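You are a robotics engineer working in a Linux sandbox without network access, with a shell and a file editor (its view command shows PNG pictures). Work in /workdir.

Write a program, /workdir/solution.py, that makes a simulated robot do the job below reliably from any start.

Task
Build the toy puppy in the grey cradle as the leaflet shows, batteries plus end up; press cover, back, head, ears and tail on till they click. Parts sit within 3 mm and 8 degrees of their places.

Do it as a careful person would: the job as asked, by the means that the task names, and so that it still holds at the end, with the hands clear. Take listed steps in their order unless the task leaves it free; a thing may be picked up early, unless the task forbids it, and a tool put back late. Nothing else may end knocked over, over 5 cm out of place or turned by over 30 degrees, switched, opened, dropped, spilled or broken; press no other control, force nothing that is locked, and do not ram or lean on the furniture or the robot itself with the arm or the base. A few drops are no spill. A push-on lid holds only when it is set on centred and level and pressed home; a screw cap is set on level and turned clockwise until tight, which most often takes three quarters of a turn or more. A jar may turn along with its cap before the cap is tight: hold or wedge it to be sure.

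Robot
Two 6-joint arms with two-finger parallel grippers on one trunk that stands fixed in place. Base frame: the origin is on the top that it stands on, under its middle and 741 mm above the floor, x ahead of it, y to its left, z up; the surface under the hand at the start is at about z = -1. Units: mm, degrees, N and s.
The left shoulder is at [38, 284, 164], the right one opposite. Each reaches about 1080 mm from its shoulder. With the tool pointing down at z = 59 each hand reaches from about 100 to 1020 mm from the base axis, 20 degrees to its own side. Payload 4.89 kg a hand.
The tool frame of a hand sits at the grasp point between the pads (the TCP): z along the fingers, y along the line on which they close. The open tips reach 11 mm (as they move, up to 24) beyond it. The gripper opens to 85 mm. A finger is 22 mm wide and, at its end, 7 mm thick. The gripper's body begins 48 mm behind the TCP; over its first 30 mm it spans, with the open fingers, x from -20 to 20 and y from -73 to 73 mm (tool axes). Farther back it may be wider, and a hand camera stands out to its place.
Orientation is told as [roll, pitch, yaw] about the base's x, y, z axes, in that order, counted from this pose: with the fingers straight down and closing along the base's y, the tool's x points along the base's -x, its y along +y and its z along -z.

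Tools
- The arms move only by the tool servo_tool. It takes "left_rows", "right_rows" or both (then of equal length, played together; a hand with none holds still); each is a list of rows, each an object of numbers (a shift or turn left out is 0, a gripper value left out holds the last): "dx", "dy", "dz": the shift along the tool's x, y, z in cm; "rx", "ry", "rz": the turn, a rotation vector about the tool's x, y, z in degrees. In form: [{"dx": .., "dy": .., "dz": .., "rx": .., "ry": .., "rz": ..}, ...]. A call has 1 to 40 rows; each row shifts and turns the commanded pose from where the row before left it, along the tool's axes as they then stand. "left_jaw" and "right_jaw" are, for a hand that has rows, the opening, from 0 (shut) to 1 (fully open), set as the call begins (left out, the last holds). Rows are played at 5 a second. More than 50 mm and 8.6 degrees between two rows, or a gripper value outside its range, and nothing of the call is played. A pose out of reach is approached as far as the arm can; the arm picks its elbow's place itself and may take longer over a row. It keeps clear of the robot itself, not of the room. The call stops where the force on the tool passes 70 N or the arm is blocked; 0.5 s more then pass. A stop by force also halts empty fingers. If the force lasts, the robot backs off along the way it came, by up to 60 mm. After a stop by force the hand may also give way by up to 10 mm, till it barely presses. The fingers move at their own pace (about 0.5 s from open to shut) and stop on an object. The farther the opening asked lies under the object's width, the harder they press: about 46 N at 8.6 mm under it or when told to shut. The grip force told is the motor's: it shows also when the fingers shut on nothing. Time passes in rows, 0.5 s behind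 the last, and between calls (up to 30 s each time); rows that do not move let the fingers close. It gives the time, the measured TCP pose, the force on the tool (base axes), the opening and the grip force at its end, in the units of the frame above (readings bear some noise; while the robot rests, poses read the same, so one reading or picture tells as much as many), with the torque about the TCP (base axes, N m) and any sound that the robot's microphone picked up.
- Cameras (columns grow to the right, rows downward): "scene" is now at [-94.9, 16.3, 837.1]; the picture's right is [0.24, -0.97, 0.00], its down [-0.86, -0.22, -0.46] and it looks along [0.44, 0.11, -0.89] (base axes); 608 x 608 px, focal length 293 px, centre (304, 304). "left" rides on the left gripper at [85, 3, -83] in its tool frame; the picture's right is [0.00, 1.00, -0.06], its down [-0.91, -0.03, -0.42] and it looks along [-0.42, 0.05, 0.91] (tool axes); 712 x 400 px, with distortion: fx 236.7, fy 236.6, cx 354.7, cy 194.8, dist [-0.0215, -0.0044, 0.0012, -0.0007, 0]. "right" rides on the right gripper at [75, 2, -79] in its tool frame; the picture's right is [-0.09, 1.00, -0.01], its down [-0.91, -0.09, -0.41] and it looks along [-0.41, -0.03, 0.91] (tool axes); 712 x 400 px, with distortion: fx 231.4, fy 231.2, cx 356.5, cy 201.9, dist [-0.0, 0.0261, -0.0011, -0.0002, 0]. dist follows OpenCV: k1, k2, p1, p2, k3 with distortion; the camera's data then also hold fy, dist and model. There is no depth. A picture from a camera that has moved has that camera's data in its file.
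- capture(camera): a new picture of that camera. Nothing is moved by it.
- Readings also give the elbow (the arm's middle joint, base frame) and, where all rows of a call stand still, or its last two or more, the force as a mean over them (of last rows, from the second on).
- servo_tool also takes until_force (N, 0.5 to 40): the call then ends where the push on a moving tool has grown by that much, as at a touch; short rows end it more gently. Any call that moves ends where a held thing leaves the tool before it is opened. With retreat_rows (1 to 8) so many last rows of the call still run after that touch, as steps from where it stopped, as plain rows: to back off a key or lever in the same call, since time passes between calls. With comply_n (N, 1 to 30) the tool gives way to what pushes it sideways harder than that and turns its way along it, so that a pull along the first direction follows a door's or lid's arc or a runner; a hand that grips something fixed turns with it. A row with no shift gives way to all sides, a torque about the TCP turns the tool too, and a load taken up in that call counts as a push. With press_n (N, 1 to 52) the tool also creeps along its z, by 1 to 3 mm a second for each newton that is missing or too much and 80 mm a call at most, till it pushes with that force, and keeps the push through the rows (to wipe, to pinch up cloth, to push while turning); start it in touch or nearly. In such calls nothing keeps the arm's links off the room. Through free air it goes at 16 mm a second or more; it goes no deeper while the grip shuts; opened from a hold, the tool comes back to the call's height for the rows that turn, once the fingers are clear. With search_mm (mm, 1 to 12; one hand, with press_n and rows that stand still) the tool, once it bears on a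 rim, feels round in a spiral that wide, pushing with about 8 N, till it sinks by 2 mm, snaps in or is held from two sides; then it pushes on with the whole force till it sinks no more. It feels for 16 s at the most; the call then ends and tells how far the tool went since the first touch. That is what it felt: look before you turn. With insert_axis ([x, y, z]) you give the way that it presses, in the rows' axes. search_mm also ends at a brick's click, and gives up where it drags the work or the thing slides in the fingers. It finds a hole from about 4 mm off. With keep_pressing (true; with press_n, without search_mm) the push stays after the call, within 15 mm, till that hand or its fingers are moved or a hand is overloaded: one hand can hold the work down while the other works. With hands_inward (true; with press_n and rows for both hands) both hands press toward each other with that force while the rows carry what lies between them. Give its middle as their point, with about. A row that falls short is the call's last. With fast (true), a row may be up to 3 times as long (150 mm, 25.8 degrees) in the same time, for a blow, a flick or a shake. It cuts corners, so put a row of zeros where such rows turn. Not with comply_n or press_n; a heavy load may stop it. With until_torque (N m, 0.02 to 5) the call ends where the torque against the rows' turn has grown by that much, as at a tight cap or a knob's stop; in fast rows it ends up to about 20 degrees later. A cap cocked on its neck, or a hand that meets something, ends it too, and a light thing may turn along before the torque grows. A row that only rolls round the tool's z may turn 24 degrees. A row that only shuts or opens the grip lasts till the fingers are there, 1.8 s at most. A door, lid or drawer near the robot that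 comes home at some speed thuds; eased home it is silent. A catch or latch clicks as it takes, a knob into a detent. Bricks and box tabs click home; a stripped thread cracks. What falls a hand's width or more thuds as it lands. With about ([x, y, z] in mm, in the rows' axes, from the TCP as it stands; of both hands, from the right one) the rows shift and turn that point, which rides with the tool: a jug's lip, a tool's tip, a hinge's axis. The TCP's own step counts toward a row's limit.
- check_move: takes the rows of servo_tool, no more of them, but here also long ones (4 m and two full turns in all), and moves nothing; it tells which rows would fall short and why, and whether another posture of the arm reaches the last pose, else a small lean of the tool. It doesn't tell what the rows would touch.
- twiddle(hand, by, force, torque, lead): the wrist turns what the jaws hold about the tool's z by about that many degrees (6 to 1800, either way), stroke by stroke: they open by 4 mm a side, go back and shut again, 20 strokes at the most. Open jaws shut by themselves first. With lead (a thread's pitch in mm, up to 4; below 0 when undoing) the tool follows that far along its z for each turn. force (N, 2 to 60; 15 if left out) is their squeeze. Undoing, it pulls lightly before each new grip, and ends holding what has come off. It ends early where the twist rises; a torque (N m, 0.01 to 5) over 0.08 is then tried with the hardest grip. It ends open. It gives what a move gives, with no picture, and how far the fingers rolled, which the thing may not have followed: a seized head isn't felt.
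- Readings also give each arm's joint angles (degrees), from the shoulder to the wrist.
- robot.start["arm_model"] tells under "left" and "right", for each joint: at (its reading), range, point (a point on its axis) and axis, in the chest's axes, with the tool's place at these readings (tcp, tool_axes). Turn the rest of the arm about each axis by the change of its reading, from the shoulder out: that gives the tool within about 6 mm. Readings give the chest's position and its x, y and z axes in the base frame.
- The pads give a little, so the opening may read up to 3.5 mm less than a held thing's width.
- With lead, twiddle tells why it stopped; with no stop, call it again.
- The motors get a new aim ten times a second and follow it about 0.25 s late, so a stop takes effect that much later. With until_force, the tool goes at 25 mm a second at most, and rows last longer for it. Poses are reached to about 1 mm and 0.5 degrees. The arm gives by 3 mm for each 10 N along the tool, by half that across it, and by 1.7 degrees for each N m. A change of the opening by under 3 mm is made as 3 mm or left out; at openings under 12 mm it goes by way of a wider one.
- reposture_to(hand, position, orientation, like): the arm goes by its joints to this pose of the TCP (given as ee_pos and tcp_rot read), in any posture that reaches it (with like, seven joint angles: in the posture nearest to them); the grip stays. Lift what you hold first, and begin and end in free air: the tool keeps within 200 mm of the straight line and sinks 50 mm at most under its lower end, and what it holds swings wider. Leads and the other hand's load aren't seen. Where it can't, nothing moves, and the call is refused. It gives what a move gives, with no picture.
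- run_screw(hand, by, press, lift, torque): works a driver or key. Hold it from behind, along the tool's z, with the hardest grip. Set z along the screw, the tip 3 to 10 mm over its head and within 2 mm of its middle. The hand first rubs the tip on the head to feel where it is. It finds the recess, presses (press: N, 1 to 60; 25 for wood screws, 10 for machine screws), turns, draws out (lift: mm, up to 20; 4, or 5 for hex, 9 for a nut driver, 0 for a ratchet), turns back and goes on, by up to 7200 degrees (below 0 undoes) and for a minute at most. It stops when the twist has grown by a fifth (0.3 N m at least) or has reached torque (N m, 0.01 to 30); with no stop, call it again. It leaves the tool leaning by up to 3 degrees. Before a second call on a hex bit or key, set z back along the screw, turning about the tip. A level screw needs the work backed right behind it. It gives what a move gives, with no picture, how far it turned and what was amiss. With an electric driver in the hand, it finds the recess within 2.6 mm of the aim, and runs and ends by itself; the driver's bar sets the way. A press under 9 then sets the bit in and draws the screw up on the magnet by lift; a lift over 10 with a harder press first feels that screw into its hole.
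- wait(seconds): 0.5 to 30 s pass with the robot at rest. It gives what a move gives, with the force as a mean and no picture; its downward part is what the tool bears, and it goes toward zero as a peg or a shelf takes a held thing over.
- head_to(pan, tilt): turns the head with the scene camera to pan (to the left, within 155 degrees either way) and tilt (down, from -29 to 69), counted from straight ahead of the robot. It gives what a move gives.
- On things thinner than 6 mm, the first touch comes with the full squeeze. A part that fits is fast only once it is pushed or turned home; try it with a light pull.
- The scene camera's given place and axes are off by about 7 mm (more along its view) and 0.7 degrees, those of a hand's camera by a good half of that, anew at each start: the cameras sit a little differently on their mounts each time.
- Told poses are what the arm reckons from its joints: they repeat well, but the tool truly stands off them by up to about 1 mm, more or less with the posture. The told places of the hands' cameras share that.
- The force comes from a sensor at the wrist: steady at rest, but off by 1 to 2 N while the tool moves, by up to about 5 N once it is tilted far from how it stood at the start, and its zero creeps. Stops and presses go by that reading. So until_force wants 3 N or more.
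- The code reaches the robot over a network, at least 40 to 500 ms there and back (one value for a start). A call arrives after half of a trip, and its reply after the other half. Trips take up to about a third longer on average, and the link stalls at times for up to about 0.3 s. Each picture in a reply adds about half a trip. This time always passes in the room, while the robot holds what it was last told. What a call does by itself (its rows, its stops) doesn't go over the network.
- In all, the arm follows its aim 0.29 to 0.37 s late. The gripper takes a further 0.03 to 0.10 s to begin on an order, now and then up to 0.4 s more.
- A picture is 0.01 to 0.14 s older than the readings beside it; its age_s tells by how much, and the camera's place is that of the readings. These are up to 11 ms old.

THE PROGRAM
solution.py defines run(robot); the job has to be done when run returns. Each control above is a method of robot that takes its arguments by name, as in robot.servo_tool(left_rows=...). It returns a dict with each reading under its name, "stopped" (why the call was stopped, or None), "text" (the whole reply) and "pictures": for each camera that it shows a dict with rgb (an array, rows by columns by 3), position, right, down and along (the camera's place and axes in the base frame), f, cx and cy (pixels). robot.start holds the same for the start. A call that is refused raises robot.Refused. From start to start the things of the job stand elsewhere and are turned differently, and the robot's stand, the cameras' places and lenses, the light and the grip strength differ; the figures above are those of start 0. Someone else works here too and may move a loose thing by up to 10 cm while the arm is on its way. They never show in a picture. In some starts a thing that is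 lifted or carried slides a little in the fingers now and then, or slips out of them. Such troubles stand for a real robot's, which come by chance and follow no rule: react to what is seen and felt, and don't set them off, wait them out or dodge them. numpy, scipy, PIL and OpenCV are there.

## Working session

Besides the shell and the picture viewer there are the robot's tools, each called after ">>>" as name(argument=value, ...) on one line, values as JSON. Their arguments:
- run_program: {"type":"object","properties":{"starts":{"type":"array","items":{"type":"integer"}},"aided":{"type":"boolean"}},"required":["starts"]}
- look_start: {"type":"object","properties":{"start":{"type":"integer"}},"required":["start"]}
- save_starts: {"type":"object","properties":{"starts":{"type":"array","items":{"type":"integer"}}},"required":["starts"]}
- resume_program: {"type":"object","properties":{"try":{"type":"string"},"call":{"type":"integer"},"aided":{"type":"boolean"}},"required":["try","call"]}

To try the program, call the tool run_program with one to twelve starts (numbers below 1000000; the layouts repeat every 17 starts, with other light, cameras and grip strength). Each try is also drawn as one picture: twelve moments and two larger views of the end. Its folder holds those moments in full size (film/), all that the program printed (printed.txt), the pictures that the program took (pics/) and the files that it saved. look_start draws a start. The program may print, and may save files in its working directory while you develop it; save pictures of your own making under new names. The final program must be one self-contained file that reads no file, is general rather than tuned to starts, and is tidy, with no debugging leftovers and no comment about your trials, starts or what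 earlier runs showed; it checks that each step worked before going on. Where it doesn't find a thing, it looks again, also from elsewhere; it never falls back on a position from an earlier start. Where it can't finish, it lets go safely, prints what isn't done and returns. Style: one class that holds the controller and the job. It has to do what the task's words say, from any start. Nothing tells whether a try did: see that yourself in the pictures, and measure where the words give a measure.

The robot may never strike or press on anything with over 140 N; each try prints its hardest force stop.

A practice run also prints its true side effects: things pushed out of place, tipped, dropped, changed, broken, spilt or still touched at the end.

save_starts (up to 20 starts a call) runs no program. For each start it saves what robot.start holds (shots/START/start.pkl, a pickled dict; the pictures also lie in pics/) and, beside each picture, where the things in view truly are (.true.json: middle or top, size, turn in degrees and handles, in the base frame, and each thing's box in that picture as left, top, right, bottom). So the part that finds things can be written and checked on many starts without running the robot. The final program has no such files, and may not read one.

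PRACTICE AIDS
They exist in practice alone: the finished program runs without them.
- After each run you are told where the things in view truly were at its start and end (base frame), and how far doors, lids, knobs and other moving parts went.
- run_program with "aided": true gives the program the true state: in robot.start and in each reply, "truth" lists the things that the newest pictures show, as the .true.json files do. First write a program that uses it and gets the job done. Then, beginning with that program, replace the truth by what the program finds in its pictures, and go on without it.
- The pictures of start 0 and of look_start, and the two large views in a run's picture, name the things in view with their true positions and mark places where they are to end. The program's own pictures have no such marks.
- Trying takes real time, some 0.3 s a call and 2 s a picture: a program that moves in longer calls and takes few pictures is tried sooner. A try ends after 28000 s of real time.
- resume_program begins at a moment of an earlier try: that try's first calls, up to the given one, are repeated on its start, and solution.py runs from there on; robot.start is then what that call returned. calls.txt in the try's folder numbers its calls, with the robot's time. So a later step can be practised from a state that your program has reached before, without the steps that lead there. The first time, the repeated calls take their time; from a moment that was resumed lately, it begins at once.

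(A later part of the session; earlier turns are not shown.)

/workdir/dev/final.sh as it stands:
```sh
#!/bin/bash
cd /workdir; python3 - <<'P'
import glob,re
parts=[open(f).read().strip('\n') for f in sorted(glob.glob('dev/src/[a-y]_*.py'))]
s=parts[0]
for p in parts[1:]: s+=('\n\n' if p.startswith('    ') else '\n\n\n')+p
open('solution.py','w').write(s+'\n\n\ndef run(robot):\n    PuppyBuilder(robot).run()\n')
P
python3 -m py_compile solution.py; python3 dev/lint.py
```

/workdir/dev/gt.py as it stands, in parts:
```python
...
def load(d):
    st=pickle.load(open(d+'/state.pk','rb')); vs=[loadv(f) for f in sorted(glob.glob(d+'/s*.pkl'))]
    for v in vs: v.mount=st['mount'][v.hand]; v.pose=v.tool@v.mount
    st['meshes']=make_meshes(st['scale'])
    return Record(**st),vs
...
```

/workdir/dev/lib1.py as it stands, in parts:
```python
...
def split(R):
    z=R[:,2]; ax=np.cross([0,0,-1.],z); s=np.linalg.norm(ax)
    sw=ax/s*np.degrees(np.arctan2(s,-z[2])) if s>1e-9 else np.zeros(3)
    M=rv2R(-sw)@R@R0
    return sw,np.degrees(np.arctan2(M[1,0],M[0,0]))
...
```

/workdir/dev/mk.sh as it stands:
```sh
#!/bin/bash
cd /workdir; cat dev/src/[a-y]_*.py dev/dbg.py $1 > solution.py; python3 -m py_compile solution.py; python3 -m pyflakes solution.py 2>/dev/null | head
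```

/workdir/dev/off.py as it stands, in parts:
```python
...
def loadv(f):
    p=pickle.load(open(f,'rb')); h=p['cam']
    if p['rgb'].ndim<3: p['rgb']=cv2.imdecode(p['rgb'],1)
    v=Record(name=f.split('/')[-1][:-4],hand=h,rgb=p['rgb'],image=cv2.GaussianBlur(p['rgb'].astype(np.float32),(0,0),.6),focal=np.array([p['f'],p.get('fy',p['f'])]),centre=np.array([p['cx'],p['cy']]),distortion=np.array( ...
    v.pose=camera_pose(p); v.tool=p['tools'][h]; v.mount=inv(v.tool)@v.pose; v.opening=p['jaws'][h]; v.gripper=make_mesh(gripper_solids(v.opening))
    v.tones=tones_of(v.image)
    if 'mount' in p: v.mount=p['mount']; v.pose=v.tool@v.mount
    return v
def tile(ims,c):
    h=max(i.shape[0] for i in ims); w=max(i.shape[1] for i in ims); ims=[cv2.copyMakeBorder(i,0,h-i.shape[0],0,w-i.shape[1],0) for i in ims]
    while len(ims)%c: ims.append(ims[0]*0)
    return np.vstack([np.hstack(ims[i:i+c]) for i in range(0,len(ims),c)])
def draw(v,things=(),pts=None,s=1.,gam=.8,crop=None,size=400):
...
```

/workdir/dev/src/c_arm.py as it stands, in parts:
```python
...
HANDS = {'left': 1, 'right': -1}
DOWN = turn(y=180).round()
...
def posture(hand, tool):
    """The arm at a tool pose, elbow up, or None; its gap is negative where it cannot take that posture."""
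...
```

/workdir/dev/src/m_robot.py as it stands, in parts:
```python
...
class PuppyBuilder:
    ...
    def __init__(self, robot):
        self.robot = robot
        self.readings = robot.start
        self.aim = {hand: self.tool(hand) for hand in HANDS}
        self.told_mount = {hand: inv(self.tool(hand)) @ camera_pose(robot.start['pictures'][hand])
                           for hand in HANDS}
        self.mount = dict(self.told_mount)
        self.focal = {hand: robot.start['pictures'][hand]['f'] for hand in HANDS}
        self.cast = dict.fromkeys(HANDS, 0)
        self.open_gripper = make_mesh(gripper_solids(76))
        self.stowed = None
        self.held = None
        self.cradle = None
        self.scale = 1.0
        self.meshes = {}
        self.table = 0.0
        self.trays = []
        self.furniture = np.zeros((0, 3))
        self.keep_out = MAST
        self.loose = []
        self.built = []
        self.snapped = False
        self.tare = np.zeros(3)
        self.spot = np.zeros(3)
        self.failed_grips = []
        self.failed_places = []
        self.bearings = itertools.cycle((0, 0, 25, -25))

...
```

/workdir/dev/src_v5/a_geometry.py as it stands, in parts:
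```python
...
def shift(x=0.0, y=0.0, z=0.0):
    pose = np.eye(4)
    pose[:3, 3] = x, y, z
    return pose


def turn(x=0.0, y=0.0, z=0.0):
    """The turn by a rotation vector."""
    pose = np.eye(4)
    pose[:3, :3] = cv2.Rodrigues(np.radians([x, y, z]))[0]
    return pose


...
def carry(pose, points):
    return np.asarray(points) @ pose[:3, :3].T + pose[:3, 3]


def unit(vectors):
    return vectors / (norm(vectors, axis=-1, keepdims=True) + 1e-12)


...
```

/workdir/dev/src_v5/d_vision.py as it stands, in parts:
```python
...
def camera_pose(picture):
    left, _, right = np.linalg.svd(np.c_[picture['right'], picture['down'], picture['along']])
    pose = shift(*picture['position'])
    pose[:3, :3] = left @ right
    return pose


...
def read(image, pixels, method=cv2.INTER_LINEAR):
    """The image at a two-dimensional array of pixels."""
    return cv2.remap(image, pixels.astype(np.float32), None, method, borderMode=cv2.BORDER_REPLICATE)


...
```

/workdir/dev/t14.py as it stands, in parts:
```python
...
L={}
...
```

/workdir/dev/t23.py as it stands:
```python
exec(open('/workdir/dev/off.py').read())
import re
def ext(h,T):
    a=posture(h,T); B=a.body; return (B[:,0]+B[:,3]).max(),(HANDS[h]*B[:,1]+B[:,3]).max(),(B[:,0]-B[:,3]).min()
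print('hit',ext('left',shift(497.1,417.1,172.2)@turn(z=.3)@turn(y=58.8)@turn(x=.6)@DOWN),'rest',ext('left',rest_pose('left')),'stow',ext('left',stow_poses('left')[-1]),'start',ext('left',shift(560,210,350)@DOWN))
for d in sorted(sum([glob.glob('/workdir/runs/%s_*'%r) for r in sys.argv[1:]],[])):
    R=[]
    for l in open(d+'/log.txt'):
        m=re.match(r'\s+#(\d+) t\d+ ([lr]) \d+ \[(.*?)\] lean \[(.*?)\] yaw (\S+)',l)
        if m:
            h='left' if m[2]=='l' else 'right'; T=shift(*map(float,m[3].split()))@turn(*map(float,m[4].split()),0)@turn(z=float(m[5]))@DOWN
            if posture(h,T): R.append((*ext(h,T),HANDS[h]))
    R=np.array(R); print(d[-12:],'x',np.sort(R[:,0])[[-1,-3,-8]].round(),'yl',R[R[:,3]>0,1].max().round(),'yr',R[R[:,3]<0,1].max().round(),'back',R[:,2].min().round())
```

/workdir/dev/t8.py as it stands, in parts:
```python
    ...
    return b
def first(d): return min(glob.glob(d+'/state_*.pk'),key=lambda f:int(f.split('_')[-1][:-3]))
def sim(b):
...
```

```bash
cd /workdir; python3 - <<'P'
exec(open('dev/t14.py').read())
for k,f in sorted(L.items()):
    try: pickle.load(open(f,'rb')); r='ok'
    except Exception as e: r=repr(e)
    print(k,f,os.path.getsize(f),r)
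P
cat /tmp/t8.txt
```

```text
0 /workdir/runs/027_start119/state_42.pk 1618070 ok
1 /workdir/runs/027_start120/state_42.pk 1656564 ok
2 /workdir/runs/025_start104/state_42.pk 1627586 ok
3 /workdir/runs/025_start105/state_42.pk 1631532 ok
4 /workdir/runs/025_start106/state_42.pk 1627976 ok
5 /workdir/runs/025_start107/state_42.pk 1644328 ok
6 /workdir/runs/025_start108/state_42.pk 1639694 ok
7 /workdir/runs/027_start126/state_42.pk 1650982 ok
8 /workdir/runs/027_start110/state_42.pk 1640000 ok
9 /workdir/runs/027_start111/state_42.pk 1599864 ok
10 /workdir/runs/029_start112/state_42.pk 1629631 EOFError('Ran out of input')
11 /workdir/runs/027_start113/state_42.pk 1606834 ok
12 /workdir/runs/027_start114/state_42.pk 1600684 ok
13 /workdir/runs/027_start115/state_42.pk 1640708 ok
14 /workdir/runs/027_start116/state_42.pk 1639390 ok
15 /workdir/runs/027_start117/state_42.pk 1635380 ok
16 /workdir/runs/027_start118/state_42.pk 1651826 ok
start129 bel:l25/w62/8 ear:r-25/w22/12 ASIDE ear:r-25/w21/8 [ 405. -435.] 27
start130 rig:r12/w28/4 ear:r-25/w12/7  18
start131 bel:l-12/w42/14 lef:r0/w28/4 lef:r0/w28/4 tai:r-12/w17/4 ear:l0/w12/20S ear:l38/w12/26S  27
start132 bel:l-12/w46/16 lef:l0/w31/16S ear:r38/w13/10 ear:l0/w13/22S  24
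start133 bel:l-12/w46/13 lef:r0/w31/6 ear:r-12/w13/9  15
start134 bel:r25/w45/20 rig:l25/w30/6 ear:l0/w12/8  17
start135 bel:l-12/w48/30 gap-belly 6 4 cov:r0/w43/5 ear:r12/w14/4 ear:r25/w14/6  28
start136 bel:l-12/w43/15  13
start137 col:r0/w37/7 ear:r12/w14/5  22
start138 bel:l38/w57/8 ASIDE lef:r0/w18/0 [ 198. -105.]ear:r12/w13/4 ear:l0/w13/23S  18
start110 bel:r45/w59/6 cov:l0/w24/4 col:l0/w35/6 ear:l-12/w13/5  16
start111 cov:r0/w37/5 lef:r0/w28/4 lef:r0/w28/4 ear:l0/w11/27S  27
start112 bel:l25/w62/8 ear:r-25/w22/12 ASIDE ear:r-25/w21/8 [ 405. -435.] 25
start113 rig:r12/w28/4 ear:r25/w12/6  12
start114 bel:l-12/w42/14 lef:r0/w28/4 lef:r12/w28/4 tai:r-12/w17/5 ear:l0/w12/20S ear:l-25/w12/26S  18
start115 bel:l-12/w46/15 lef:l0/w31/16S ear:r12/w21/11 ear:r45/w13/9  21
start116 bel:l-12/w46/13 lef:r0/w31/6 ear:r38/w13/10  15
```

```bash
cd /workdir && cp -r dev/src dev/src_v6 && bash dev/mk.sh dev/x1.py && tail -3 solution.py && python3 -c "print([(s,s%17) for s in range(3001,3018)], 2004%17)"
```

```text
    return b
def run(robot):
    make(robot).run()
[(3001, 9), (3002, 10), (3003, 11), (3004, 12), (3005, 13), (3006, 14), (3007, 15), (3008, 16), (3009, 0), (3010, 1), (3011, 2), (3012, 3), (3013, 4), (3014, 5), (3015, 6), (3016, 7), (3017, 8)] 15
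```

>>> run_program(starts=[3001,3002,3003,3004,3005,3006,3007,3008,3009,3010])

```text
start 3001: the program ran to its end; ended at 1010 s after 454 calls; force stops 0; side effects: none; picture: runs/044_start3001/film.png
truly, at the start (base frame, mm): belly shell middle [262.0, 311.0, 21.0], turned 102.0 degrees; tested gearbox middle [361.0, 249.0, 38.0], turned -128.0 degrees; green battery middle [425.0, -113.0, 25.0], turned 135.0 degrees; green battery middle [419.0, -164.0, 25.0], turned -140.0 degrees; left leg middle [345.0, -115.0, 37.0], turned 142.0 degrees; left leg middle [325.0, -218.0, 37.0], turned 69.0 degrees; right leg middle [247.0, -152.0, 37.0], turned -139.0 degrees; right leg middle [228.0, -219.0, 37.0], turned 131.0 degrees; red collar middle [423.0, -307.0, 6.0], turned -89.0 degrees; battery cover middle [445.0, -234.0, 11.0], turned -144.0 degrees; back shell middle [411.0, 352.0, 41.0], turned 107.0 degrees; puppy head middle [316.0, 420.0, 26.0], turned 172.0 degrees; brown ear middle [312.0, -260.0, 16.0], turned 7.0 degrees; puppy tail middle [364.0, -265.0, 24.0], turned 52.0 degrees; puppy leaflet middle [608.0, -94.0, 121.0], turned -85.0 degrees; limb tray middle [338.0, -223.0, 4.0], turned -90.0 degrees
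truly, at the end (base frame, mm): belly shell middle [300.0, 27.0, 61.0], turned -89.0 degrees; left leg middle [268.0, -19.0, 41.0], turned -88.0 degrees; left leg middle [267.0, 77.0, 41.0], turned -89.0 degrees; right leg middle [333.0, -18.0, 41.0], turned -88.0 degrees; right leg middle [331.0, 79.0, 41.0], turned -90.0 degrees; red collar middle [298.0, 78.0, 133.0], turned -98.0 degrees; back shell middle [300.0, 27.0, 110.0], turned -88.0 degrees; puppy head middle [298.0, 88.0, 162.0], turned -88.0 degrees; brown ear middle [311.0, 75.0, 193.0], turned -86.0 degrees; brown ear middle [287.0, 74.0, 193.0], turned 93.0 degrees; puppy tail middle [302.0, -32.0, 150.0], turned -89.0 degrees; body tray middle [340.0, 327.0, 4.0], turned -69.0 degrees
The puppy is built.

start 3002: the program ran to its end; ended at 1126 s after 470 calls; force stops 0; side effects: none; picture: runs/044_start3002/film.png
truly, at the start (base frame, mm): belly shell middle [149.0, 191.0, 18.0], turned 90.0 degrees; tested gearbox middle [247.0, 161.0, 38.0], turned -144.0 degrees; green battery middle [459.0, -337.0, 23.0], turned -142.0 degrees; green battery middle [423.0, -380.0, 23.0], turned -106.0 degrees; left leg middle [352.0, -384.0, 37.0], turned -102.0 degrees; left leg middle [228.0, -358.0, 37.0], turned 144.0 degrees; right leg middle [378.0, -307.0, 37.0], turned -79.0 degrees; right leg middle [281.0, -292.0, 37.0], turned -86.0 degrees; red collar middle [364.0, -501.0, 1.0], turned 17.0 degrees; battery cover middle [418.0, -438.0, 7.0], turned 99.0 degrees; back shell middle [337.0, 202.0, 41.0], turned 103.0 degrees; puppy head middle [243.0, 294.0, 24.0], turned -154.0 degrees; brown ear middle [209.0, -429.0, 12.0], turned 9.0 degrees; brown ear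 middle [254.0, -458.0, 12.0], turned 6.0 degrees; puppy tail middle [323.0, -460.0, 21.0], turned -69.0 degrees; puppy leaflet middle [632.0, -135.0, 129.0], turned -90.0 degrees
truly, at the end (base frame, mm): belly shell middle [310.0, -82.0, 66.0], turned -88.0 degrees; left leg middle [271.0, -23.0, 42.0], turned -88.0 degrees; left leg middle [275.0, -135.0, 42.0], turned -89.0 degrees; right leg middle [346.0, -21.0, 42.0], turned -88.0 degrees; right leg middle [349.0, -133.0, 42.0], turned -88.0 degrees; red collar middle [307.0, -23.0, 148.0], turned 9.0 degrees; back shell middle [310.0, -82.0, 121.0], turned -88.0 degrees; puppy head middle [308.0, -10.0, 181.0], turned -89.0 degrees; brown ear middle [322.0, -25.0, 218.0], turned -87.0 degrees; brown ear middle [294.0, -26.0, 218.0], turned -87.0 degrees; puppy tail middle [312.0, -150.0, 168.0], turned -87.0 degrees; limb tray middle [328.0, -397.0, -2.0], turned -114.0 degrees
The puppy is built.

start 3003: the program ran to its end; ended at 971 s after 438 calls; force stops 0; side effects: none; picture: runs/044_start3003/film.png
truly, at the start (base frame, mm): belly shell middle [233.0, 258.0, 18.0], turned 96.0 degrees; tested gearbox middle [305.0, 186.0, 36.0], turned -166.0 degrees; green battery middle [431.0, -182.0, 23.0], turned 83.0 degrees; green battery middle [403.0, -237.0, 23.0], turned -136.0 degrees; left leg middle [334.0, -271.0, 35.0], turned -162.0 degrees; left leg middle [338.0, -223.0, 35.0], turned 107.0 degrees; right leg middle [261.0, -220.0, 35.0], turned -69.0 degrees; right leg middle [249.0, -305.0, 35.0], turned -96.0 degrees; red collar middle [412.0, -384.0, 4.0], turned -176.0 degrees; battery cover middle [399.0, -304.0, 8.0], turned 41.0 degrees; back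 shell middle [388.0, 237.0, 39.0], turned 75.0 degrees; puppy head middle [315.0, 299.0, 23.0], turned -123.0 degrees; brown ear middle [231.0, -375.0, 13.0], turned -44.0 degrees; brown ear middle [321.0, -338.0, 13.0], turned -37.0 degrees; puppy tail middle [364.0, -369.0, 21.0], turned -100.0 degrees; puppy leaflet middle [616.0, 85.0, 134.0], turned -83.0 degrees
truly, at the end (base frame, mm): belly shell middle [311.0, -7.0, 59.0], turned -83.0 degrees; left leg middle [272.0, 42.0, 39.0], turned -83.0 degrees; left leg middle [285.0, -56.0, 39.0], turned -84.0 degrees; right leg middle [338.0, 49.0, 39.0], turned -83.0 degrees; right leg middle [349.0, -48.0, 39.0], turned -82.0 degrees; red collar middle [304.0, 44.0, 131.0], turned -77.0 degrees; back shell middle [311.0, -7.0, 108.0], turned -83.0 degrees; puppy head middle [303.0, 55.0, 161.0], turned -83.0 degrees; brown ear middle [318.0, 44.0, 193.0], turned 94.0 degrees; brown ear middle [293.0, 40.0, 193.0], turned 97.0 degrees; puppy tail middle [319.0, -66.0, 149.0], turned -83.0 degrees
The puppy is built.

start 3004: the program ran to its end; ended at 1143 s after 459 calls; force stops 0; side effects: none; picture: runs/044_start3004/film.png
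truly, at the start (base frame, mm): belly shell middle [265.0, 405.0, 20.0], turned -133.0 degrees; tested gearbox middle [313.0, 321.0, 37.0], turned -26.0 degrees; green battery middle [385.0, -170.0, 24.0], turned 89.0 degrees; green battery middle [384.0, -221.0, 24.0], turned -38.0 degrees; left leg middle [284.0, -175.0, 36.0], turned -26.0 degrees; left leg middle [174.0, -242.0, 37.0], turned 124.0 degrees; right leg middle [205.0, -167.0, 36.0], turned -78.0 degrees; right leg middle [252.0, -247.0, 36.0], turned 6.0 degrees; red collar middle [338.0, -357.0, 5.0], turned 138.0 degrees; battery cover middle [370.0, -292.0, 10.0], turned -32.0 degrees; back shell middle [403.0, 325.0, 40.0], turned 63.0 degrees; puppy head middle [370.0, 420.0, 25.0], turned -118.0 degrees; brown ear middle [209.0, -320.0, 15.0], turned 41.0 degrees; puppy tail middle [278.0, -317.0, 23.0], turned 32.0 degrees; puppy leaflet middle [630.0, 116.0, 127.0], turned -88.0 degrees; limb tray middle [276.0, -256.0, 3.0], turned -95.0 degrees
truly, at the end (base frame, mm): belly shell middle [306.0, 65.0, 60.0], turned -94.0 degrees; left leg middle [271.0, 22.0, 40.0], turned -93.0 degrees; left leg middle [277.0, 119.0, 40.0], turned -93.0 degrees; right leg middle [336.0, 17.0, 40.0], turned -94.0 degrees; right leg middle [342.0, 114.0, 40.0], turned -94.0 degrees; back shell middle [306.0, 65.0, 108.0], turned -94.0 degrees; puppy head middle [310.0, 126.0, 161.0], turned -94.0 degrees; brown ear middle [322.0, 112.0, 192.0], turned 84.0 degrees; brown ear middle [297.0, 114.0, 193.0], turned 83.0 degrees; puppy tail middle [302.0, 6.0, 149.0], turned -93.0 degrees; body tray middle [331.0, 361.0, 3.0], turned -124.0 degrees
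cover: it is no longer where it was; trying again
The puppy is built.

start 3005: the program ran to its end; ended at 1236 s after 464 calls; force stops 0; side effects: none; picture: runs/044_start3005/film.png
truly, at the start (base frame, mm): belly shell middle [224.0, 330.0, 21.0], turned 89.0 degrees; tested gearbox middle [298.0, 278.0, 40.0], turned -10.0 degrees; green battery middle [369.0, -148.0, 25.0], turned 179.0 degrees; green battery middle [368.0, -192.0, 25.0], turned -143.0 degrees; left leg middle [282.0, -171.0, 39.0], turned 87.0 degrees; left leg middle [194.0, -281.0, 39.0], turned 46.0 degrees; right leg middle [185.0, -192.0, 39.0], turned 98.0 degrees; right leg middle [286.0, -263.0, 39.0], turned 37.0 degrees; red collar middle [384.0, -366.0, 5.0], turned 156.0 degrees; battery cover middle [371.0, -252.0, 10.0], turned -168.0 degrees; back shell middle [409.0, 315.0, 43.0], turned 87.0 degrees; puppy head middle [326.0, 380.0, 26.0], turned -15.0 degrees; brown ear middle [203.0, -330.0, 15.0], turned -107.0 degrees; brown ear middle [246.0, -338.0, 15.0], turned 34.0 degrees; puppy tail middle [316.0, -353.0, 24.0], turned 134.0 degrees; puppy leaflet middle [642.0, -73.0, 118.0], turned -98.0 degrees
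truly, at the end (base frame, mm): belly shell middle [335.0, 17.0, 66.0], turned -91.0 degrees; left leg middle [300.0, 75.0, 43.0], turned -90.0 degrees; left leg middle [299.0, -33.0, 43.0], turned -90.0 degrees; right leg middle [370.0, -33.0, 43.0], turned -89.0 degrees; right leg middle [371.0, 74.0, 43.0], turned -90.0 degrees; back shell middle [335.0, 17.0, 119.0], turned -91.0 degrees; puppy head middle [336.0, 85.0, 176.0], turned -90.0 degrees; brown ear middle [322.0, 70.0, 211.0], turned -90.0 degrees; brown ear middle [349.0, 70.0, 211.0], turned 93.0 degrees; puppy tail middle [334.0, -48.0, 164.0], turned -92.0 degrees; body tray middle [310.0, 325.0, 2.0], turned -93.0 degrees
The puppy is built.

start 3006: the program ran to its end; ended at 1096 s after 457 calls; force stops 0; side effects: none; picture: runs/044_start3006/film.png
truly, at the start (base frame, mm): belly shell middle [211.0, 245.0, 15.0], turned -83.0 degrees; tested gearbox middle [292.0, 225.0, 34.0], turned -158.0 degrees; green battery middle [399.0, -275.0, 20.0], turned 124.0 degrees; green battery middle [443.0, -298.0, 20.0], turned 9.0 degrees; left leg middle [261.0, -352.0, 33.0], turned -69.0 degrees; left leg middle [343.0, -289.0, 33.0], turned -132.0 degrees; right leg middle [297.0, -410.0, 33.0], turned 138.0 degrees; right leg middle [339.0, -368.0, 33.0], turned 178.0 degrees; red collar middle [474.0, -396.0, -1.0], turned 58.0 degrees; battery cover middle [445.0, -356.0, 4.0], turned -50.0 degrees; back shell middle [370.0, 278.0, 37.0], turned 96.0 degrees; puppy head middle [284.0, 345.0, 21.0], turned 93.0 degrees; brown ear middle [308.0, -500.0, 9.0], turned 167.0 degrees; brown ear middle [357.0, -428.0, 9.0], turned 117.0 degrees; puppy tail middle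 [413.0, -427.0, 18.0], turned 92.0 degrees; puppy leaflet middle [641.0, -137.0, 116.0], turned -89.0 degrees
truly, at the end (base frame, mm): belly shell middle [309.0, -74.0, 60.0], turned -87.0 degrees; left leg middle [277.0, -126.0, 38.0], turned -86.0 degrees; left leg middle [270.0, -20.0, 38.0], turned -84.0 degrees; right leg middle [341.0, -15.0, 38.0], turned -87.0 degrees; right leg middle [347.0, -121.0, 38.0], turned -86.0 degrees; red collar middle [306.0, -18.0, 139.0], turned 52.0 degrees; back shell middle [309.0, -74.0, 113.0], turned -87.0 degrees; puppy head middle [306.0, -6.0, 170.0], turned -87.0 degrees; brown ear middle [321.0, -20.0, 205.0], turned 93.0 degrees; brown ear middle [295.0, -21.0, 205.0], turned -88.0 degrees; puppy tail middle [313.0, -138.0, 157.0], turned -86.0 degrees; limb tray middle [369.0, -376.0, -3.0], turned -63.0 degrees
The puppy is built.

start 3007: the program ran to its end; ended at 1044 s after 438 calls; force stops 0; side effects: none; picture: runs/044_start3007/film.png
truly, at the start (base frame, mm): belly shell middle [226.0, -414.0, 19.0], turned 89.0 degrees; tested gearbox middle [300.0, -454.0, 38.0], turned 11.0 degrees; green battery middle [393.0, 280.0, 24.0], turned -43.0 degrees; green battery middle [365.0, 213.0, 24.0], turned 143.0 degrees; left leg middle [272.0, 280.0, 37.0], turned -179.0 degrees; left leg middle [280.0, 209.0, 37.0], turned 118.0 degrees; right leg middle [200.0, 298.0, 37.0], turned -101.0 degrees; right leg middle [176.0, 190.0, 37.0], turned -135.0 degrees; red collar middle [374.0, 79.0, 3.0], turned -125.0 degrees; battery cover middle [360.0, 138.0, 8.0], turned 57.0 degrees; back shell middle [389.0, -386.0, 41.0], turned 81.0 degrees; puppy head middle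 [317.0, -309.0, 25.0], turned 158.0 degrees; brown ear middle [138.0, 128.0, 13.0], turned 121.0 degrees; brown ear middle [212.0, 119.0, 13.0], turned 129.0 degrees; puppy tail middle [301.0, 121.0, 22.0], turned -178.0 degrees; puppy leaflet middle [582.0, -182.0, 119.0], turned -84.0 degrees
truly, at the end (base frame, mm): belly shell middle [288.0, -124.0, 63.0], turned -90.0 degrees; left leg middle [252.0, -68.0, 41.0], turned -89.0 degrees; left leg middle [252.0, -173.0, 41.0], turned -89.0 degrees; right leg middle [323.0, -173.0, 41.0], turned -90.0 degrees; right leg middle [322.0, -68.0, 41.0], turned -90.0 degrees; red collar middle [288.0, -69.0, 140.0], turned -116.0 degrees; back shell middle [288.0, -124.0, 115.0], turned -90.0 degrees; puppy head middle [288.0, -58.0, 171.0], turned -90.0 degrees; brown ear middle [301.0, -72.0, 205.0], turned -91.0 degrees; brown ear middle [275.0, -72.0, 206.0], turned -89.0 degrees; puppy tail middle [287.0, -188.0, 159.0], turned -91.0 degrees; body tray middle [308.0, -408.0, 1.0], turned -91.0 degrees
The puppy is built.

start 3008: the program ran to its end; ended at 1128 s after 446 calls; force stops 0; side effects: none; picture: runs/044_start3008/film.png
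truly, at the start (base frame, mm): belly shell middle [226.0, 416.0, 24.0], turned -79.0 degrees; tested gearbox middle [313.0, 373.0, 44.0], turned 12.0 degrees; green battery middle [322.0, -103.0, 29.0], turned 66.0 degrees; green battery middle [352.0, -120.0, 29.0], turned -57.0 degrees; left leg middle [174.0, -86.0, 43.0], turned 45.0 degrees; left leg middle [259.0, -83.0, 43.0], turned 84.0 degrees; right leg middle [162.0, -185.0, 43.0], turned 175.0 degrees; right leg middle [225.0, -177.0, 43.0], turned -129.0 degrees; red collar middle [345.0, -271.0, 7.0], turned 76.0 degrees; battery cover middle [355.0, -192.0, 13.0], turned -136.0 degrees; back shell middle [371.0, 480.0, 47.0], turned 106.0 degrees; puppy head middle [287.0, 507.0, 30.0], turned 115.0 degrees; brown ear middle [157.0, -263.0, 18.0], turned -12.0 degrees; brown ear middle [207.0, -223.0, 18.0], turned -80.0 degrees; puppy tail middle [271.0, -232.0, 27.0], turned 58.0 degrees; puppy leaflet middle [593.0, 49.0, 127.0], turned -81.0 degrees
truly, at the end (base frame, mm): belly shell middle [292.0, 123.0, 71.0], turned -86.0 degrees; left leg middle [251.0, 179.0, 48.0], turned -84.0 degrees; left leg middle [258.0, 69.0, 48.0], turned -87.0 degrees; right leg middle [324.0, 185.0, 48.0], turned -86.0 degrees; right leg middle [332.0, 74.0, 48.0], turned -85.0 degrees; red collar middle [288.0, 182.0, 153.0], turned -72.0 degrees; back shell middle [292.0, 123.0, 126.0], turned -86.0 degrees; puppy head middle [288.0, 194.0, 186.0], turned -87.0 degrees; brown ear middle [303.0, 179.0, 222.0], turned -86.0 degrees; brown ear middle [275.0, 178.0, 223.0], turned -87.0 degrees; puppy tail middle [296.0, 56.0, 173.0], turned -86.0 degrees; body tray middle [304.0, 443.0, 4.0], turned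 -71.0 degrees
The puppy is built.

start 3009: the program ran to its end; ended at 1111 s after 488 calls; force stops 0; side effects: none; picture: runs/044_start3009/film.png
truly, at the start (base frame, mm): belly shell middle [232.0, 371.0, 23.0], turned -77.0 degrees; tested gearbox middle [334.0, 317.0, 41.0], turned 19.0 degrees; green battery middle [435.0, -95.0, 27.0], turned 139.0 degrees; green battery middle [464.0, -125.0, 27.0], turned -83.0 degrees; left leg middle [285.0, -132.0, 40.0], turned 111.0 degrees; left leg middle [295.0, -203.0, 40.0], turned 118.0 degrees; right leg middle [348.0, -90.0, 40.0], turned 12.0 degrees; right leg middle [363.0, -178.0, 40.0], turned -113.0 degrees; red collar middle [442.0, -252.0, 8.0], turned 98.0 degrees; battery cover middle [432.0, -200.0, 13.0], turned 13.0 degrees; back shell middle [394.0, 412.0, 44.0], turned 112.0 degrees; puppy head middle [289.0, 448.0, 28.0], turned -28.0 degrees; brown ear middle [286.0, -241.0, 18.0], turned -28.0 degrees; brown ear middle [331.0, -273.0, 18.0], turned -121.0 degrees; puppy tail middle [377.0, -268.0, 26.0], turned 137.0 degrees; puppy leaflet middle [636.0, 19.0, 127.0], turned -92.0 degrees
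truly, at the end (base frame, mm): belly shell middle [303.0, 79.0, 66.0], turned -91.0 degrees; left leg middle [271.0, 133.0, 44.0], turned -92.0 degrees; left leg middle [269.0, 33.0, 44.0], turned -93.0 degrees; right leg middle [336.0, 31.0, 44.0], turned -93.0 degrees; right leg middle [338.0, 131.0, 44.0], turned -93.0 degrees; red collar middle [305.0, 131.0, 139.0], turned -115.0 degrees; back shell middle [303.0, 79.0, 115.0], turned -91.0 degrees; puppy head middle [305.0, 143.0, 169.0], turned -90.0 degrees; brown ear middle [318.0, 129.0, 202.0], turned 85.0 degrees; brown ear middle [292.0, 129.0, 202.0], turned 89.0 degrees; puppy tail middle [302.0, 18.0, 157.0], turned -91.0 degrees; body tray middle [319.0, 375.0, 6.0], turned -70.0 degrees
belly: the head beside it has been moved; trying again
left leg: it has slid too far in the fingers; trying again
The puppy is built.

start 3010: the program ran to its end; ended at 1028 s after 444 calls; force stops 0; side effects: none; picture: runs/044_start3010/film.png
truly, at the start (base frame, mm): belly shell middle [315.0, 422.0, 18.0], turned 58.0 degrees; tested gearbox middle [356.0, 340.0, 38.0], turned 169.0 degrees; green battery middle [359.0, -126.0, 23.0], turned 165.0 degrees; green battery middle [348.0, -184.0, 23.0], turned -156.0 degrees; left leg middle [308.0, -260.0, 37.0], turned -135.0 degrees; left leg middle [246.0, -320.0, 37.0], turned 14.0 degrees; right leg middle [266.0, -213.0, 37.0], turned -23.0 degrees; right leg middle [204.0, -251.0, 37.0], turned 124.0 degrees; red collar middle [469.0, -262.0, 1.0], turned 176.0 degrees; battery cover middle [387.0, -205.0, 6.0], turned -102.0 degrees; back shell middle [452.0, 329.0, 41.0], turned 54.0 degrees; puppy head middle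 [437.0, 431.0, 24.0], turned -153.0 degrees; brown ear middle [301.0, -392.0, 12.0], turned 79.0 degrees; brown ear middle [372.0, -342.0, 12.0], turned 33.0 degrees; puppy tail middle [380.0, -293.0, 21.0], turned -118.0 degrees; puppy leaflet middle [660.0, 32.0, 119.0], turned -101.0 degrees
truly, at the end (base frame, mm): belly shell middle [332.0, 66.0, 66.0], turned -96.0 degrees; left leg middle [300.0, 130.0, 42.0], turned -96.0 degrees; left leg middle [289.0, 18.0, 42.0], turned -97.0 degrees; right leg middle [364.0, 10.0, 42.0], turned -95.0 degrees; right leg middle [375.0, 122.0, 42.0], turned -96.0 degrees; red collar middle [338.0, 125.0, 149.0], turned 160.0 degrees; back shell middle [332.0, 66.0, 122.0], turned -96.0 degrees; puppy head middle [339.0, 137.0, 182.0], turned -95.0 degrees; brown ear middle [352.0, 120.0, 219.0], turned -93.0 degrees; brown ear middle [324.0, 123.0, 219.0], turned -95.0 degrees; puppy tail middle [324.0, -2.0, 169.0], turned -96.0 degrees; body tray middle [383.0, 375.0, -2.0], turned -124.0 degrees
The puppy is built.
```

```bash
cd /workdir; grep -l "leant\|blocked" runs/044_*/log.txt; python3 dev/t23.py 044; grep -h "TROUBLE\|PRESS_ON" runs/044_*/log.txt | cut -c1-200; grep -h " NOT " runs/044_*/log.txt | grep -v FORCE | cut -c1-330 | head -30; cat dev/ends.py; ls runs/044_start3001 | grep -v "pk" 
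```

```text
hit (np.float64(780.0972326266898), np.float64(601.2995449681073), np.float64(-10.0)) rest (np.float64(476.0), np.float64(655.0), np.float64(-111.61627136122713)) stow (np.float64(132.08523349953987), np.float64(675.6603852998315), np.float64(-175.0)) start (np.float64(636.0), np.float64(490.0), np.float64(-30.342800622761935))
44_start3001 x [696. 682. 628.] yl 655.0 yr 676.0 back -303.0
44_start3002 x [693. 684. 616.] yl 655.0 yr 655.0 back -338.0
44_start3003 x [696. 684. 611.] yl 655.0 yr 655.0 back -324.0
44_start3004 x [696. 671. 553.] yl 655.0 yr 676.0 back -397.0
44_start3005 x [692. 679. 571.] yl 686.0 yr 676.0 back -345.0
44_start3006 x [684. 649. 562.] yl 655.0 yr 898.0 back -389.0
44_start3007 x [676. 648. 590.] yl 655.0 yr 655.0 back -321.0
44_start3008 x [678. 649. 515.] yl 809.0 yr 663.0 back -339.0
44_start3009 x [714. 688. 596.] yl 682.0 yr 655.0 back -394.0
44_start3010 x [729. 699. 631.] yl 655.0 yr 655.0 back -347.0
TROUBLE #146 RuntimeError('it is no longer where it was')
TROUBLE #45 RuntimeError('the head beside it has been moved')
TROUBLE #200 RuntimeError('it has slid too far in the fingers')
   #87 t242 l 8 [289.7 141.1 139.4] lean [-0.   0.9] yaw 93.4 err [ -0.3  -0.3 -14. ] F [2.35 0.49 3.61] w 42.3 {'press_n': 8.0} NOT  
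import cv2,sys,numpy as np
ims=[]
for d in sys.argv[1:]:
    im=cv2.imread(d+'/film.png'); im=cv2.resize(im[-460:],None,fx=.4,fy=.4,interpolation=cv2.INTER_AREA); cv2.putText(im,d.split('start')[-1],(3,30),0,.6,(0,0,255),2); ims.append(im)
while len(ims)%3: ims.append(ims[0]*0)
cv2.imwrite('/tmp/a.jpg',np.vstack([np.hstack(ims[i:i+3]) for i in range(0,len(ims),3)]))
calls.txt
film
film.png
log.txt
pics
printed.txt
solution.py
```

```bash
cd /workdir && python3 - <<'P'
exec(open('/workdir/dev/off.py').read())
import re
def ext(h,T):
    a=posture(h,T); B=a.body; return (B[:,0]+B[:,3]).max(),(HANDS[h]*B[:,1]+B[:,3]).max(),(B[:,0]-B[:,3]).min(), B[np.argmax(HANDS[h]*B[:,1]+B[:,3])], B[np.argmax(B[:,0]+B[:,3])]
for d in ['runs/044_start3006','runs/044_start3010']:
    L=open(d+'/log.txt').read().split('\n')
    for i,l in enumerate(L):
        m=re.match(r'\s+#(\d+) t\d+ ([lr]) \d+ \[(.*?)\] lean \[(.*?)\] yaw (\S+)',l)
        if m:
            h='left' if m[2]=='l' else 'right'; T=shift(*map(float,m[3].split()))@turn(*map(float,m[4].split()),0)@turn(z=float(m[5]))@DOWN
            if posture(h,T):
                e=ext(h,T)
                if e[0]>715 or e[1]>830: print(d[-4:],l[:150],np.round(e[:3]),e[3].round(),e[4].round())
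P
python3 dev/ends.py runs/044_*; sed -n 30,100p dev/src/c_arm.py
```

```text
3006    #1 t1 r 2 [ 162.5 -802.7  350. ] lean [0. 0.] yaw 0.0 err [-0.1  0.1  0.1] F [-0.7 -0.2 -0.4] w 76.5     [277. 898. -28.] [ 162. -853.  400.   45.] [ 207. -313.  572.   70.]
3010    #1 t1 r 2 [ 653.  -416.6  350. ] lean [0. 0.] yaw 0.0 err [-0.4  0.1 -0.3] F [-0.1  0.1 -0.4] w 76.3     [729. 590. -10.] [ 526. -525.  592.   65.] [ 653. -417.  592.   76.]
             rectangle(-18, 18, y - 1, y + 26, z - 35), rectangle(-8, 8, y + 4, y + 16, z - 33),
             rectangle(-8, 8, y + 4, y + 15, z - 4)]
    return [box(-22, 22, -45, 45, -80, -48, 'black'),
            *paired(box(-11.5, 11.5, y - 0.5, y + 7.5, z - 38, z + 0.3, 'black'), loft(links, 'black'))]


def hand_boxes(opening, closed):
    """Middles and half sizes of boxes round a hand that closes from one opening to another."""
    inner, outer, low, high = closed / 2, opening / 2, tip_reach(opening), tip_reach(closed)
    spans = [(-11, 11, inner, outer + 7, low - 37, high), (-6.5, 6.5, inner, outer + 12.5, low - 37, high - 4.5),
             (-6.5, 6.5, inner, outer + 14.5, low - 37, high - 7), (-20, 20, inner, outer + 16, -60, high - 36),
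             (-14, 14, inner, outer + 33, -60, high - 42)]
    spans += [(x0, x1, -y1, -y0, z0, z1) for x0, x1, y0, y1, z0, z1 in spans]
    spans += [(-20, 20, -73, 73, -90, -42), (-42, 42, -45, 45, -260, -72), (-75, 110, -30, 30, -140, -64)]
    spans = np.array(spans).reshape(-1, 3, 2)
    return spans.mean(2), np.ptp(spans, axis=2) / 2


def box_gap(pose, boxes, points):
    """The least distance from the boxes at a pose to the points."""
    axes = carry(inv(pose), points).T.astype(np.float32, order='C')
    middles, halves = np.float32(boxes)[..., None]
    return np.sqrt((np.maximum(abs(axes - middles) - halves, 0) ** 2).sum(1).min(initial=np.inf))


def box_bottom(pose, boxes):
    return (carry(pose, boxes[0])[:, 2] - boxes[1] @ abs(pose[2, :3])).min()


def spheres(*capsules):
    """Rows of x, y, z and radius along capsules."""
    return np.vstack([np.linspace([*a, radius], [*b, radius], 2 + int(norm(b - a) / 40))
                      for a, b, radius in capsules])


MAST = np.vstack([[0, 0, 30, 60], np.linspace([0, 0, 0, 40], [-200, 0, 800, 25], 25)])
FENCE = np.array([720, 830])  # ahead and to either side; a wall stands right behind the table


def sphere_gap(these, those):
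    return (cdist(these[:, :3], those[:, :3]) - these[:, 3:] - those[:, 3]).min()


def posture(hand, tool):
    """The arm at a tool pose, elbow up, or None; its gap is negative where it cannot take that posture."""
    side, up = HANDS[hand], np.array([0.0, 0.0, 1.0])
    base = np.array([60.0, 420.0 * side, 164.0])
    x, _, z, tcp = tool[:3].T
    outer = tcp - 242 * z
    ahead, across = (outer - base)[:2]
    if np.hypot(ahead, across) < 150:
        return None
    pan = np.arctan2(across, ahead) + side * np.arcsin(134 / np.hypot(ahead, across))
    along = np.array([np.cos(pan), np.sin(pan), 0.0])
    axle = side * np.array([along[1], -along[0], 0.0])
    link = side * unit(np.cross(axle, z))
    inner = outer - 100 * link
    out, rise = (inner - base) @ along, (inner - base)[2]
    bend = np.arccos(np.clip((out ** 2 + rise ** 2 - 425 ** 2 - 392 ** 2) / (2 * 425 * 392), -1, 1))
    roll = np.degrees(np.arctan2(-side * x @ np.cross(link, z), -x @ link))
    spare = min(np.degrees(bend) - 15, 163 - np.degrees(bend), 171 - abs(roll), 150 * (0.94 - abs(z @ axle)))
    lift = np.arctan2(out, rise) - np.arctan2(392 * np.sin(bend), 425 + 392 * np.cos(bend))
    elbow = base + 425 * (along * np.sin(lift) + up * np.cos(lift))
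    shoulder = base + 138 * axle
    trunk = spheres((base - 164 * up, base, 70), (base, shoulder, 70), (shoulder, elbow + 138 * axle, 70))
    wrist = spheres((inner, outer, 76), (outer, tcp - 130 * z, 76), (tcp - 100 * z, tcp - 50 * z, 48),
                    (*carry(tool, [(0, 50, -50), (0, -50, -50)]), 45),
                    (*carry(tool, [(0, 45, 0), (0, -45, 0)]), 34),
                    (*carry(tool, [(85, 0, -83), (85, 0, -93)]), 30))
    forearm = spheres((elbow, inner - 134 * axle, 65), (inner - 134 * axle, inner, 65))
    body = np.vstack([trunk, forearm, wrist])
```

View /tmp/a.jpg

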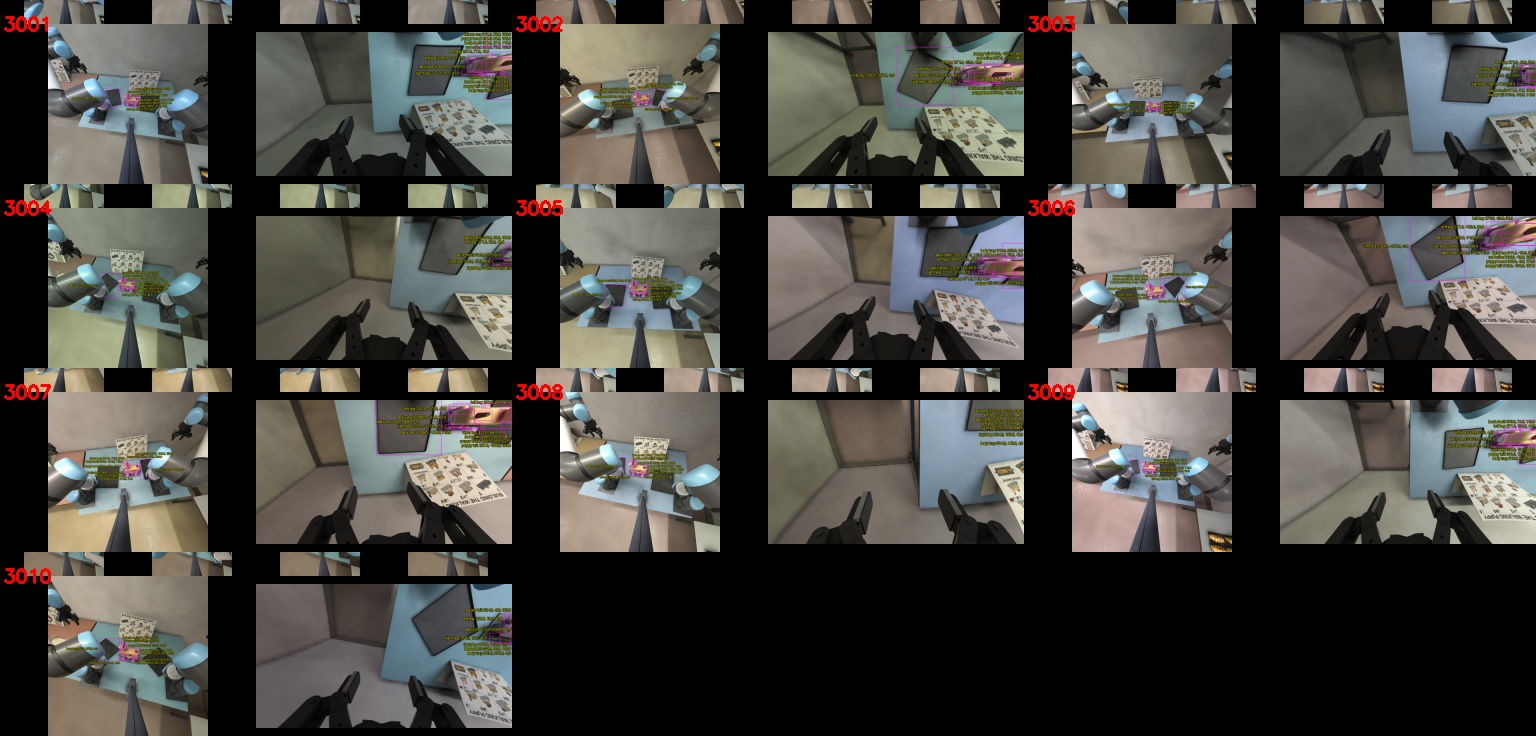

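```bash
cd /workdir; bash dev/final.sh; cp solution.py dev/final_v2.py; cat dev/src/g_parts.py; ls runs/044_start3001/film runs/044_start3001/pics | head -30; ls shots | head -50
```

```text
unused globals ['run']
unused methods ['__init__']
unread attrs set()
long [] blank False


# ---------------------------------------------------------------- the kit and its leaflet

def grips(points, depths, ways, width, penalty=0.0):
    """Where the pads may bear on a part and how far the tips then reach past; the first are the best."""
    return [Record(point=np.array(point), axes=axes, depth=depth, width=width, penalty=penalty + 1.5 * min(i, 2) + j)
            for (i, point), (j, depth), axes in itertools.product(enumerate(points), enumerate(depths), ways)]


def kind(period, entry, match, holds, spare=(), crown=None, outward=0, rim=None):
    """What the builder knows of a sort of part.

    period: the turn after which it looks the same; entry: how far above its place it meets its seat;
    rim: the height below which it is inside;
    match: how well its model has to suit the pictures; spare: grips that only serve to move it;
    crown: where to press on it, if it clicks; outward: the side from which it has to come.
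    """
    return Record(period=period, entry=entry, match=match, grips=holds, spare=list(spare),
                  crown=crown, outward=outward, rim=rim or entry - 2.5)


def leg_kind(outward):
    return kind(360, 14, 0.19, grips([(0, 0, HIP)], (6, 3.5, 2), ALONG, 30),
                grips([(0, -3.1 * outward, HIP)], (9, 5), ACROSS, 18.2), outward=outward, rim=6)


TILTS = 0, 12, -12, 25, -25, 38, -38, 45, -45, 52, -52
ROUND = 20
ACROSS, ALONG, AROUND = ([turn(z=yaw) for yaw in yaws] for yaws in ((0, 180), (90, -90), range(0, 360, ROUND)))
TOP_TO_FOOT = turn(x=90), turn(x=-90)
KINDS = {
    'belly': kind(360, 14, 0.22,
                  grips([(-5, 0, 25), (-28, 0, 23), (28, 0, 23)], (8, 4), ACROSS, 58)
                  + grips([(0, 0, 33)], (9, 5), ALONG, 45, 12),
                  grips([(66, 0, 20), (-66, 0, 20)], (6, 2), ACROSS, 58, 3)
                  + grips([(x, y, 15) for x in (0, 66) for y in (24, -24)], (12, 7), TOP_TO_FOOT, 29.9)),
    'gearbox': kind(360, 37, 0.2,
                    grips([(0, 2.2, 58)], (14, 8), ACROSS, 39.9),
                    grips([(x, 2.2, z) for z in (55, 20) for x in (25, -25)], (10,), ACROSS, 39.9, 2)
                    + grips([(x, 2.2, 37.5) for x in (0, 25, -25)], (6, 0), TOP_TO_FOOT, 75)),
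    'battery': kind(ROUND, 34, 0.2,
                    grips([(0, 0, 45)], (8, 5, 2), AROUND, 14.2),
                    grips([(0, 0, 25), (0, 0, 10)], (8, 5, 2), ACROSS, 14.2)),
    'cover': kind(180, 16, 0.33,
                  grips([(0, 0, 13)], (9, 5, 2), ACROSS, 40) + grips([(0, 0, 13)], (9, 5, 2), ALONG, 23),
                  grips([(x, 0, z) for z in (13, 6) for x in (5, -5)], (5, 2), ACROSS, 40)
                  + grips([(0, y, z) for z in (13, 6) for y in (12, -12)], (5, 2), ALONG, 23), (0, 0, 19)),
    'left leg': leg_kind(1),
    'right leg': leg_kind(-1),
    'back': kind(360, 7, 0.26,
                 grips([(0, 0, 38), (-20, 0, 38), (20, 0, 38)], (14, 7), ACROSS, 58),
                 grips([(55, 0, 74)], (8, 4), ALONG, 14, 5) + grips([(62, 0, 34), (-62, 0, 34)], (8,), ACROSS, 58, 3)
                 + grips([(x, y, 31) for x in (0, 25, -30) for y in (14, -14)], (10,), TOP_TO_FOOT, 62), (0, 0, 62)),
    'tail': kind(360, 8, 0.3,
                 grips([(0, 0, 9)], (6, 3), ACROSS, 18.4) + grips([(-0.5, 0, 15)], (4,), ACROSS, 17, 6),
                 grips([(0, 0, 9), (0, 0, 17)], (6, 3), AROUND, 17.5, 1), (-13, 0, 47)),
    'collar': kind(ROUND, 22, 0.19,
                   grips([(0, 0, 7)], (5, 2.5, 1), AROUND, 34)),
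    'head': kind(360, 12, 0.23,
                 grips([(0, 0, 23)], (10, 5), ACROSS, 54),
                 grips([(-3, 0, 25.9)], (5, -4), TOP_TO_FOOT, 51.8, 3), (3, 0, 52)),
    'ear': kind(180, 7, 0.23,
                grips([(0, 0, 9)], (6, 3), ALONG, 13) + grips([(0, 0, 15)], (3.5,), ALONG, 12.3, 5)
                + grips([(0, 0, 9)], (6, 3, 1.5), ACROSS, 20.8, 6),
                grips([(0, 0, 14), (0, 0, 18)], (4, 2), ACROSS, 19.5, 5), (0, 0, 30))}

LEAFLET = [Record(name=name, base=base, place=np.array(place)) for name, base, place in (
    ('belly', 'cradle', (0, 0, RAIL)), ('gearbox', 'belly', (17.4, -2, 4.8)),
    ('battery', 'belly', (-63, 8.6, 3.5)), ('battery', 'belly', (-63, -8.6, 3.5)),
    ('cover', 'belly', (-63, 0, 37.7)),
    ('left leg', 'belly', (52, 35.6, -40.3)), ('left leg', 'belly', (-52, 35.6, -40.3)),
    ('right leg', 'belly', (52, -35.6, -40.3)), ('right leg', 'belly', (-52, -35.6, -40.3)),
    ('back', 'belly', (0, 0, 30)), ('tail', 'back', (-60, 0, 62)), ('collar', 'back', (55, 0, 62)),
    ('head', 'back', (55, 0, 72)), ('ear', 'head', (-3, 13, 44.9)), ('ear', 'head', (-3, -13, 44.9)))]


def rests(name, mesh):
    """The attitudes in which a part may lie, from upright to upside down."""
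    sides = [turn(y=-90), turn(y=90), turn(x=90), turn(x=-90)][::{360: 1, 180: 2, ROUND: 4}[KINDS[name].period]]
    steps = np.linspace(-0.6, 0.6, 41)
    cone = unit(np.stack(np.meshgrid(steps, steps, [1.0]), -1).reshape(-1, 3))
    found = [np.eye(4)]
    for side in sides + ([] if name == 'collar' else [turn(y=180)]):
        settled = cone[(carry(side, mesh.cloud.mean(0) - mesh.bulk) @ cone.T).max(0).argmin()]
        if 0.87 < settled[2] < 0.99 and KINDS[name].period != ROUND:
            found.append(turn(*swing(settled, (0, 0, 1))) @ side)
        found.append(side)
    return found


def fits_round(hold, part):
    """Whether the slightly opened hand stays clear of the part that it is to hold."""
    return box_gap(hold.tool, hand_boxes(hold.width + 5, hold.width + 5), part.mesh.bulk) > 1.5


def upright(pose):
    return pose[2, 2] > 0.85


def leeway(part, sideways, upward, tilt, yaw):
    """How far a fit may move a part in each of the six ways."""
    featureless = KINDS[part.kind].period == ROUND and upright(part.pose)
    return [sideways, sideways, upward, tilt, tilt, 0 if featureless else yaw]


def turns_of(name, mesh, rest):
    """The turns about the vertical at which to look for a part."""
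    return np.arange(0, KINDS[name].period if upright(rest) else 360, np.clip(500 // mesh.half[0], 6, ROUND))
runs/044_start3001/film:
00_0s.png
01_30s.png
02_68s.png
03_143s.png
04_185s.png
05_240s.png
06_306s.png
07_390s.png
08_490s.png
09_689s.png
10_859s.png
11_1010s.png

runs/044_start3001/pics:
000_left.json
000_left.png
000_right.json
000_right.png
000_scene.json
000_scene.png
006_left.json
006_left.png
007_right.json
007_right.png
011_left.json
011_left.png
014_left.json
014_left.png
016_left.json
0
1
10
101415
11
12
13
14
15
16
17
18
19
2
20
21
211516
24
27
3
321617
34
35
4
431718
5
5001
5102
5203
5304
5405
541819
5506
5607
5708
5809
5910
6
61011
7
71112
8
81213
9
91314
951920
```

```bash
cd /workdir && cat > dev/t24.py <<'P'
exec(open('/workdir/dev/off.py').read())
ims=[]
for d in sorted(glob.glob('/workdir/runs/044_*')):
    st=pickle.load(open(min(glob.glob(d+'/state_*.pk'),key=lambda f:int(f.split('_')[-1][:-3])),'rb'))
    F=st['furniture']; c=(F.min(0)+F.max(0))/2
    best=None
    for f in sorted(glob.glob(d+'/s0[0-5]*.pkl')):
        p=pickle.load(open(f,'rb')); T=camera_pose(p); q=carry(inv(T),c)
        if q[2]<50: continue
        off=max(abs(q[0]/q[2])/1.1,abs(q[1]/q[2])/.55)
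        face=unit(c-T[:3,3])@unit(np.array([1,0,-.6]))
        s=face*p['f']/q[2]-2*max(0,off-.8)
        if best is None or s>best[0]: best=(s,f)
    v=loadv(best[1]); ims.append(draw(v,crop=(c,190),size=380,gam=.9)); cv2.putText(ims[-1],d[-4:],(3,30),0,.6,(0,0,255),2)
cv2.imwrite('/tmp/a.jpg',tile(ims,5))
P
python3 dev/t24.py
```

```text
(no output)
```

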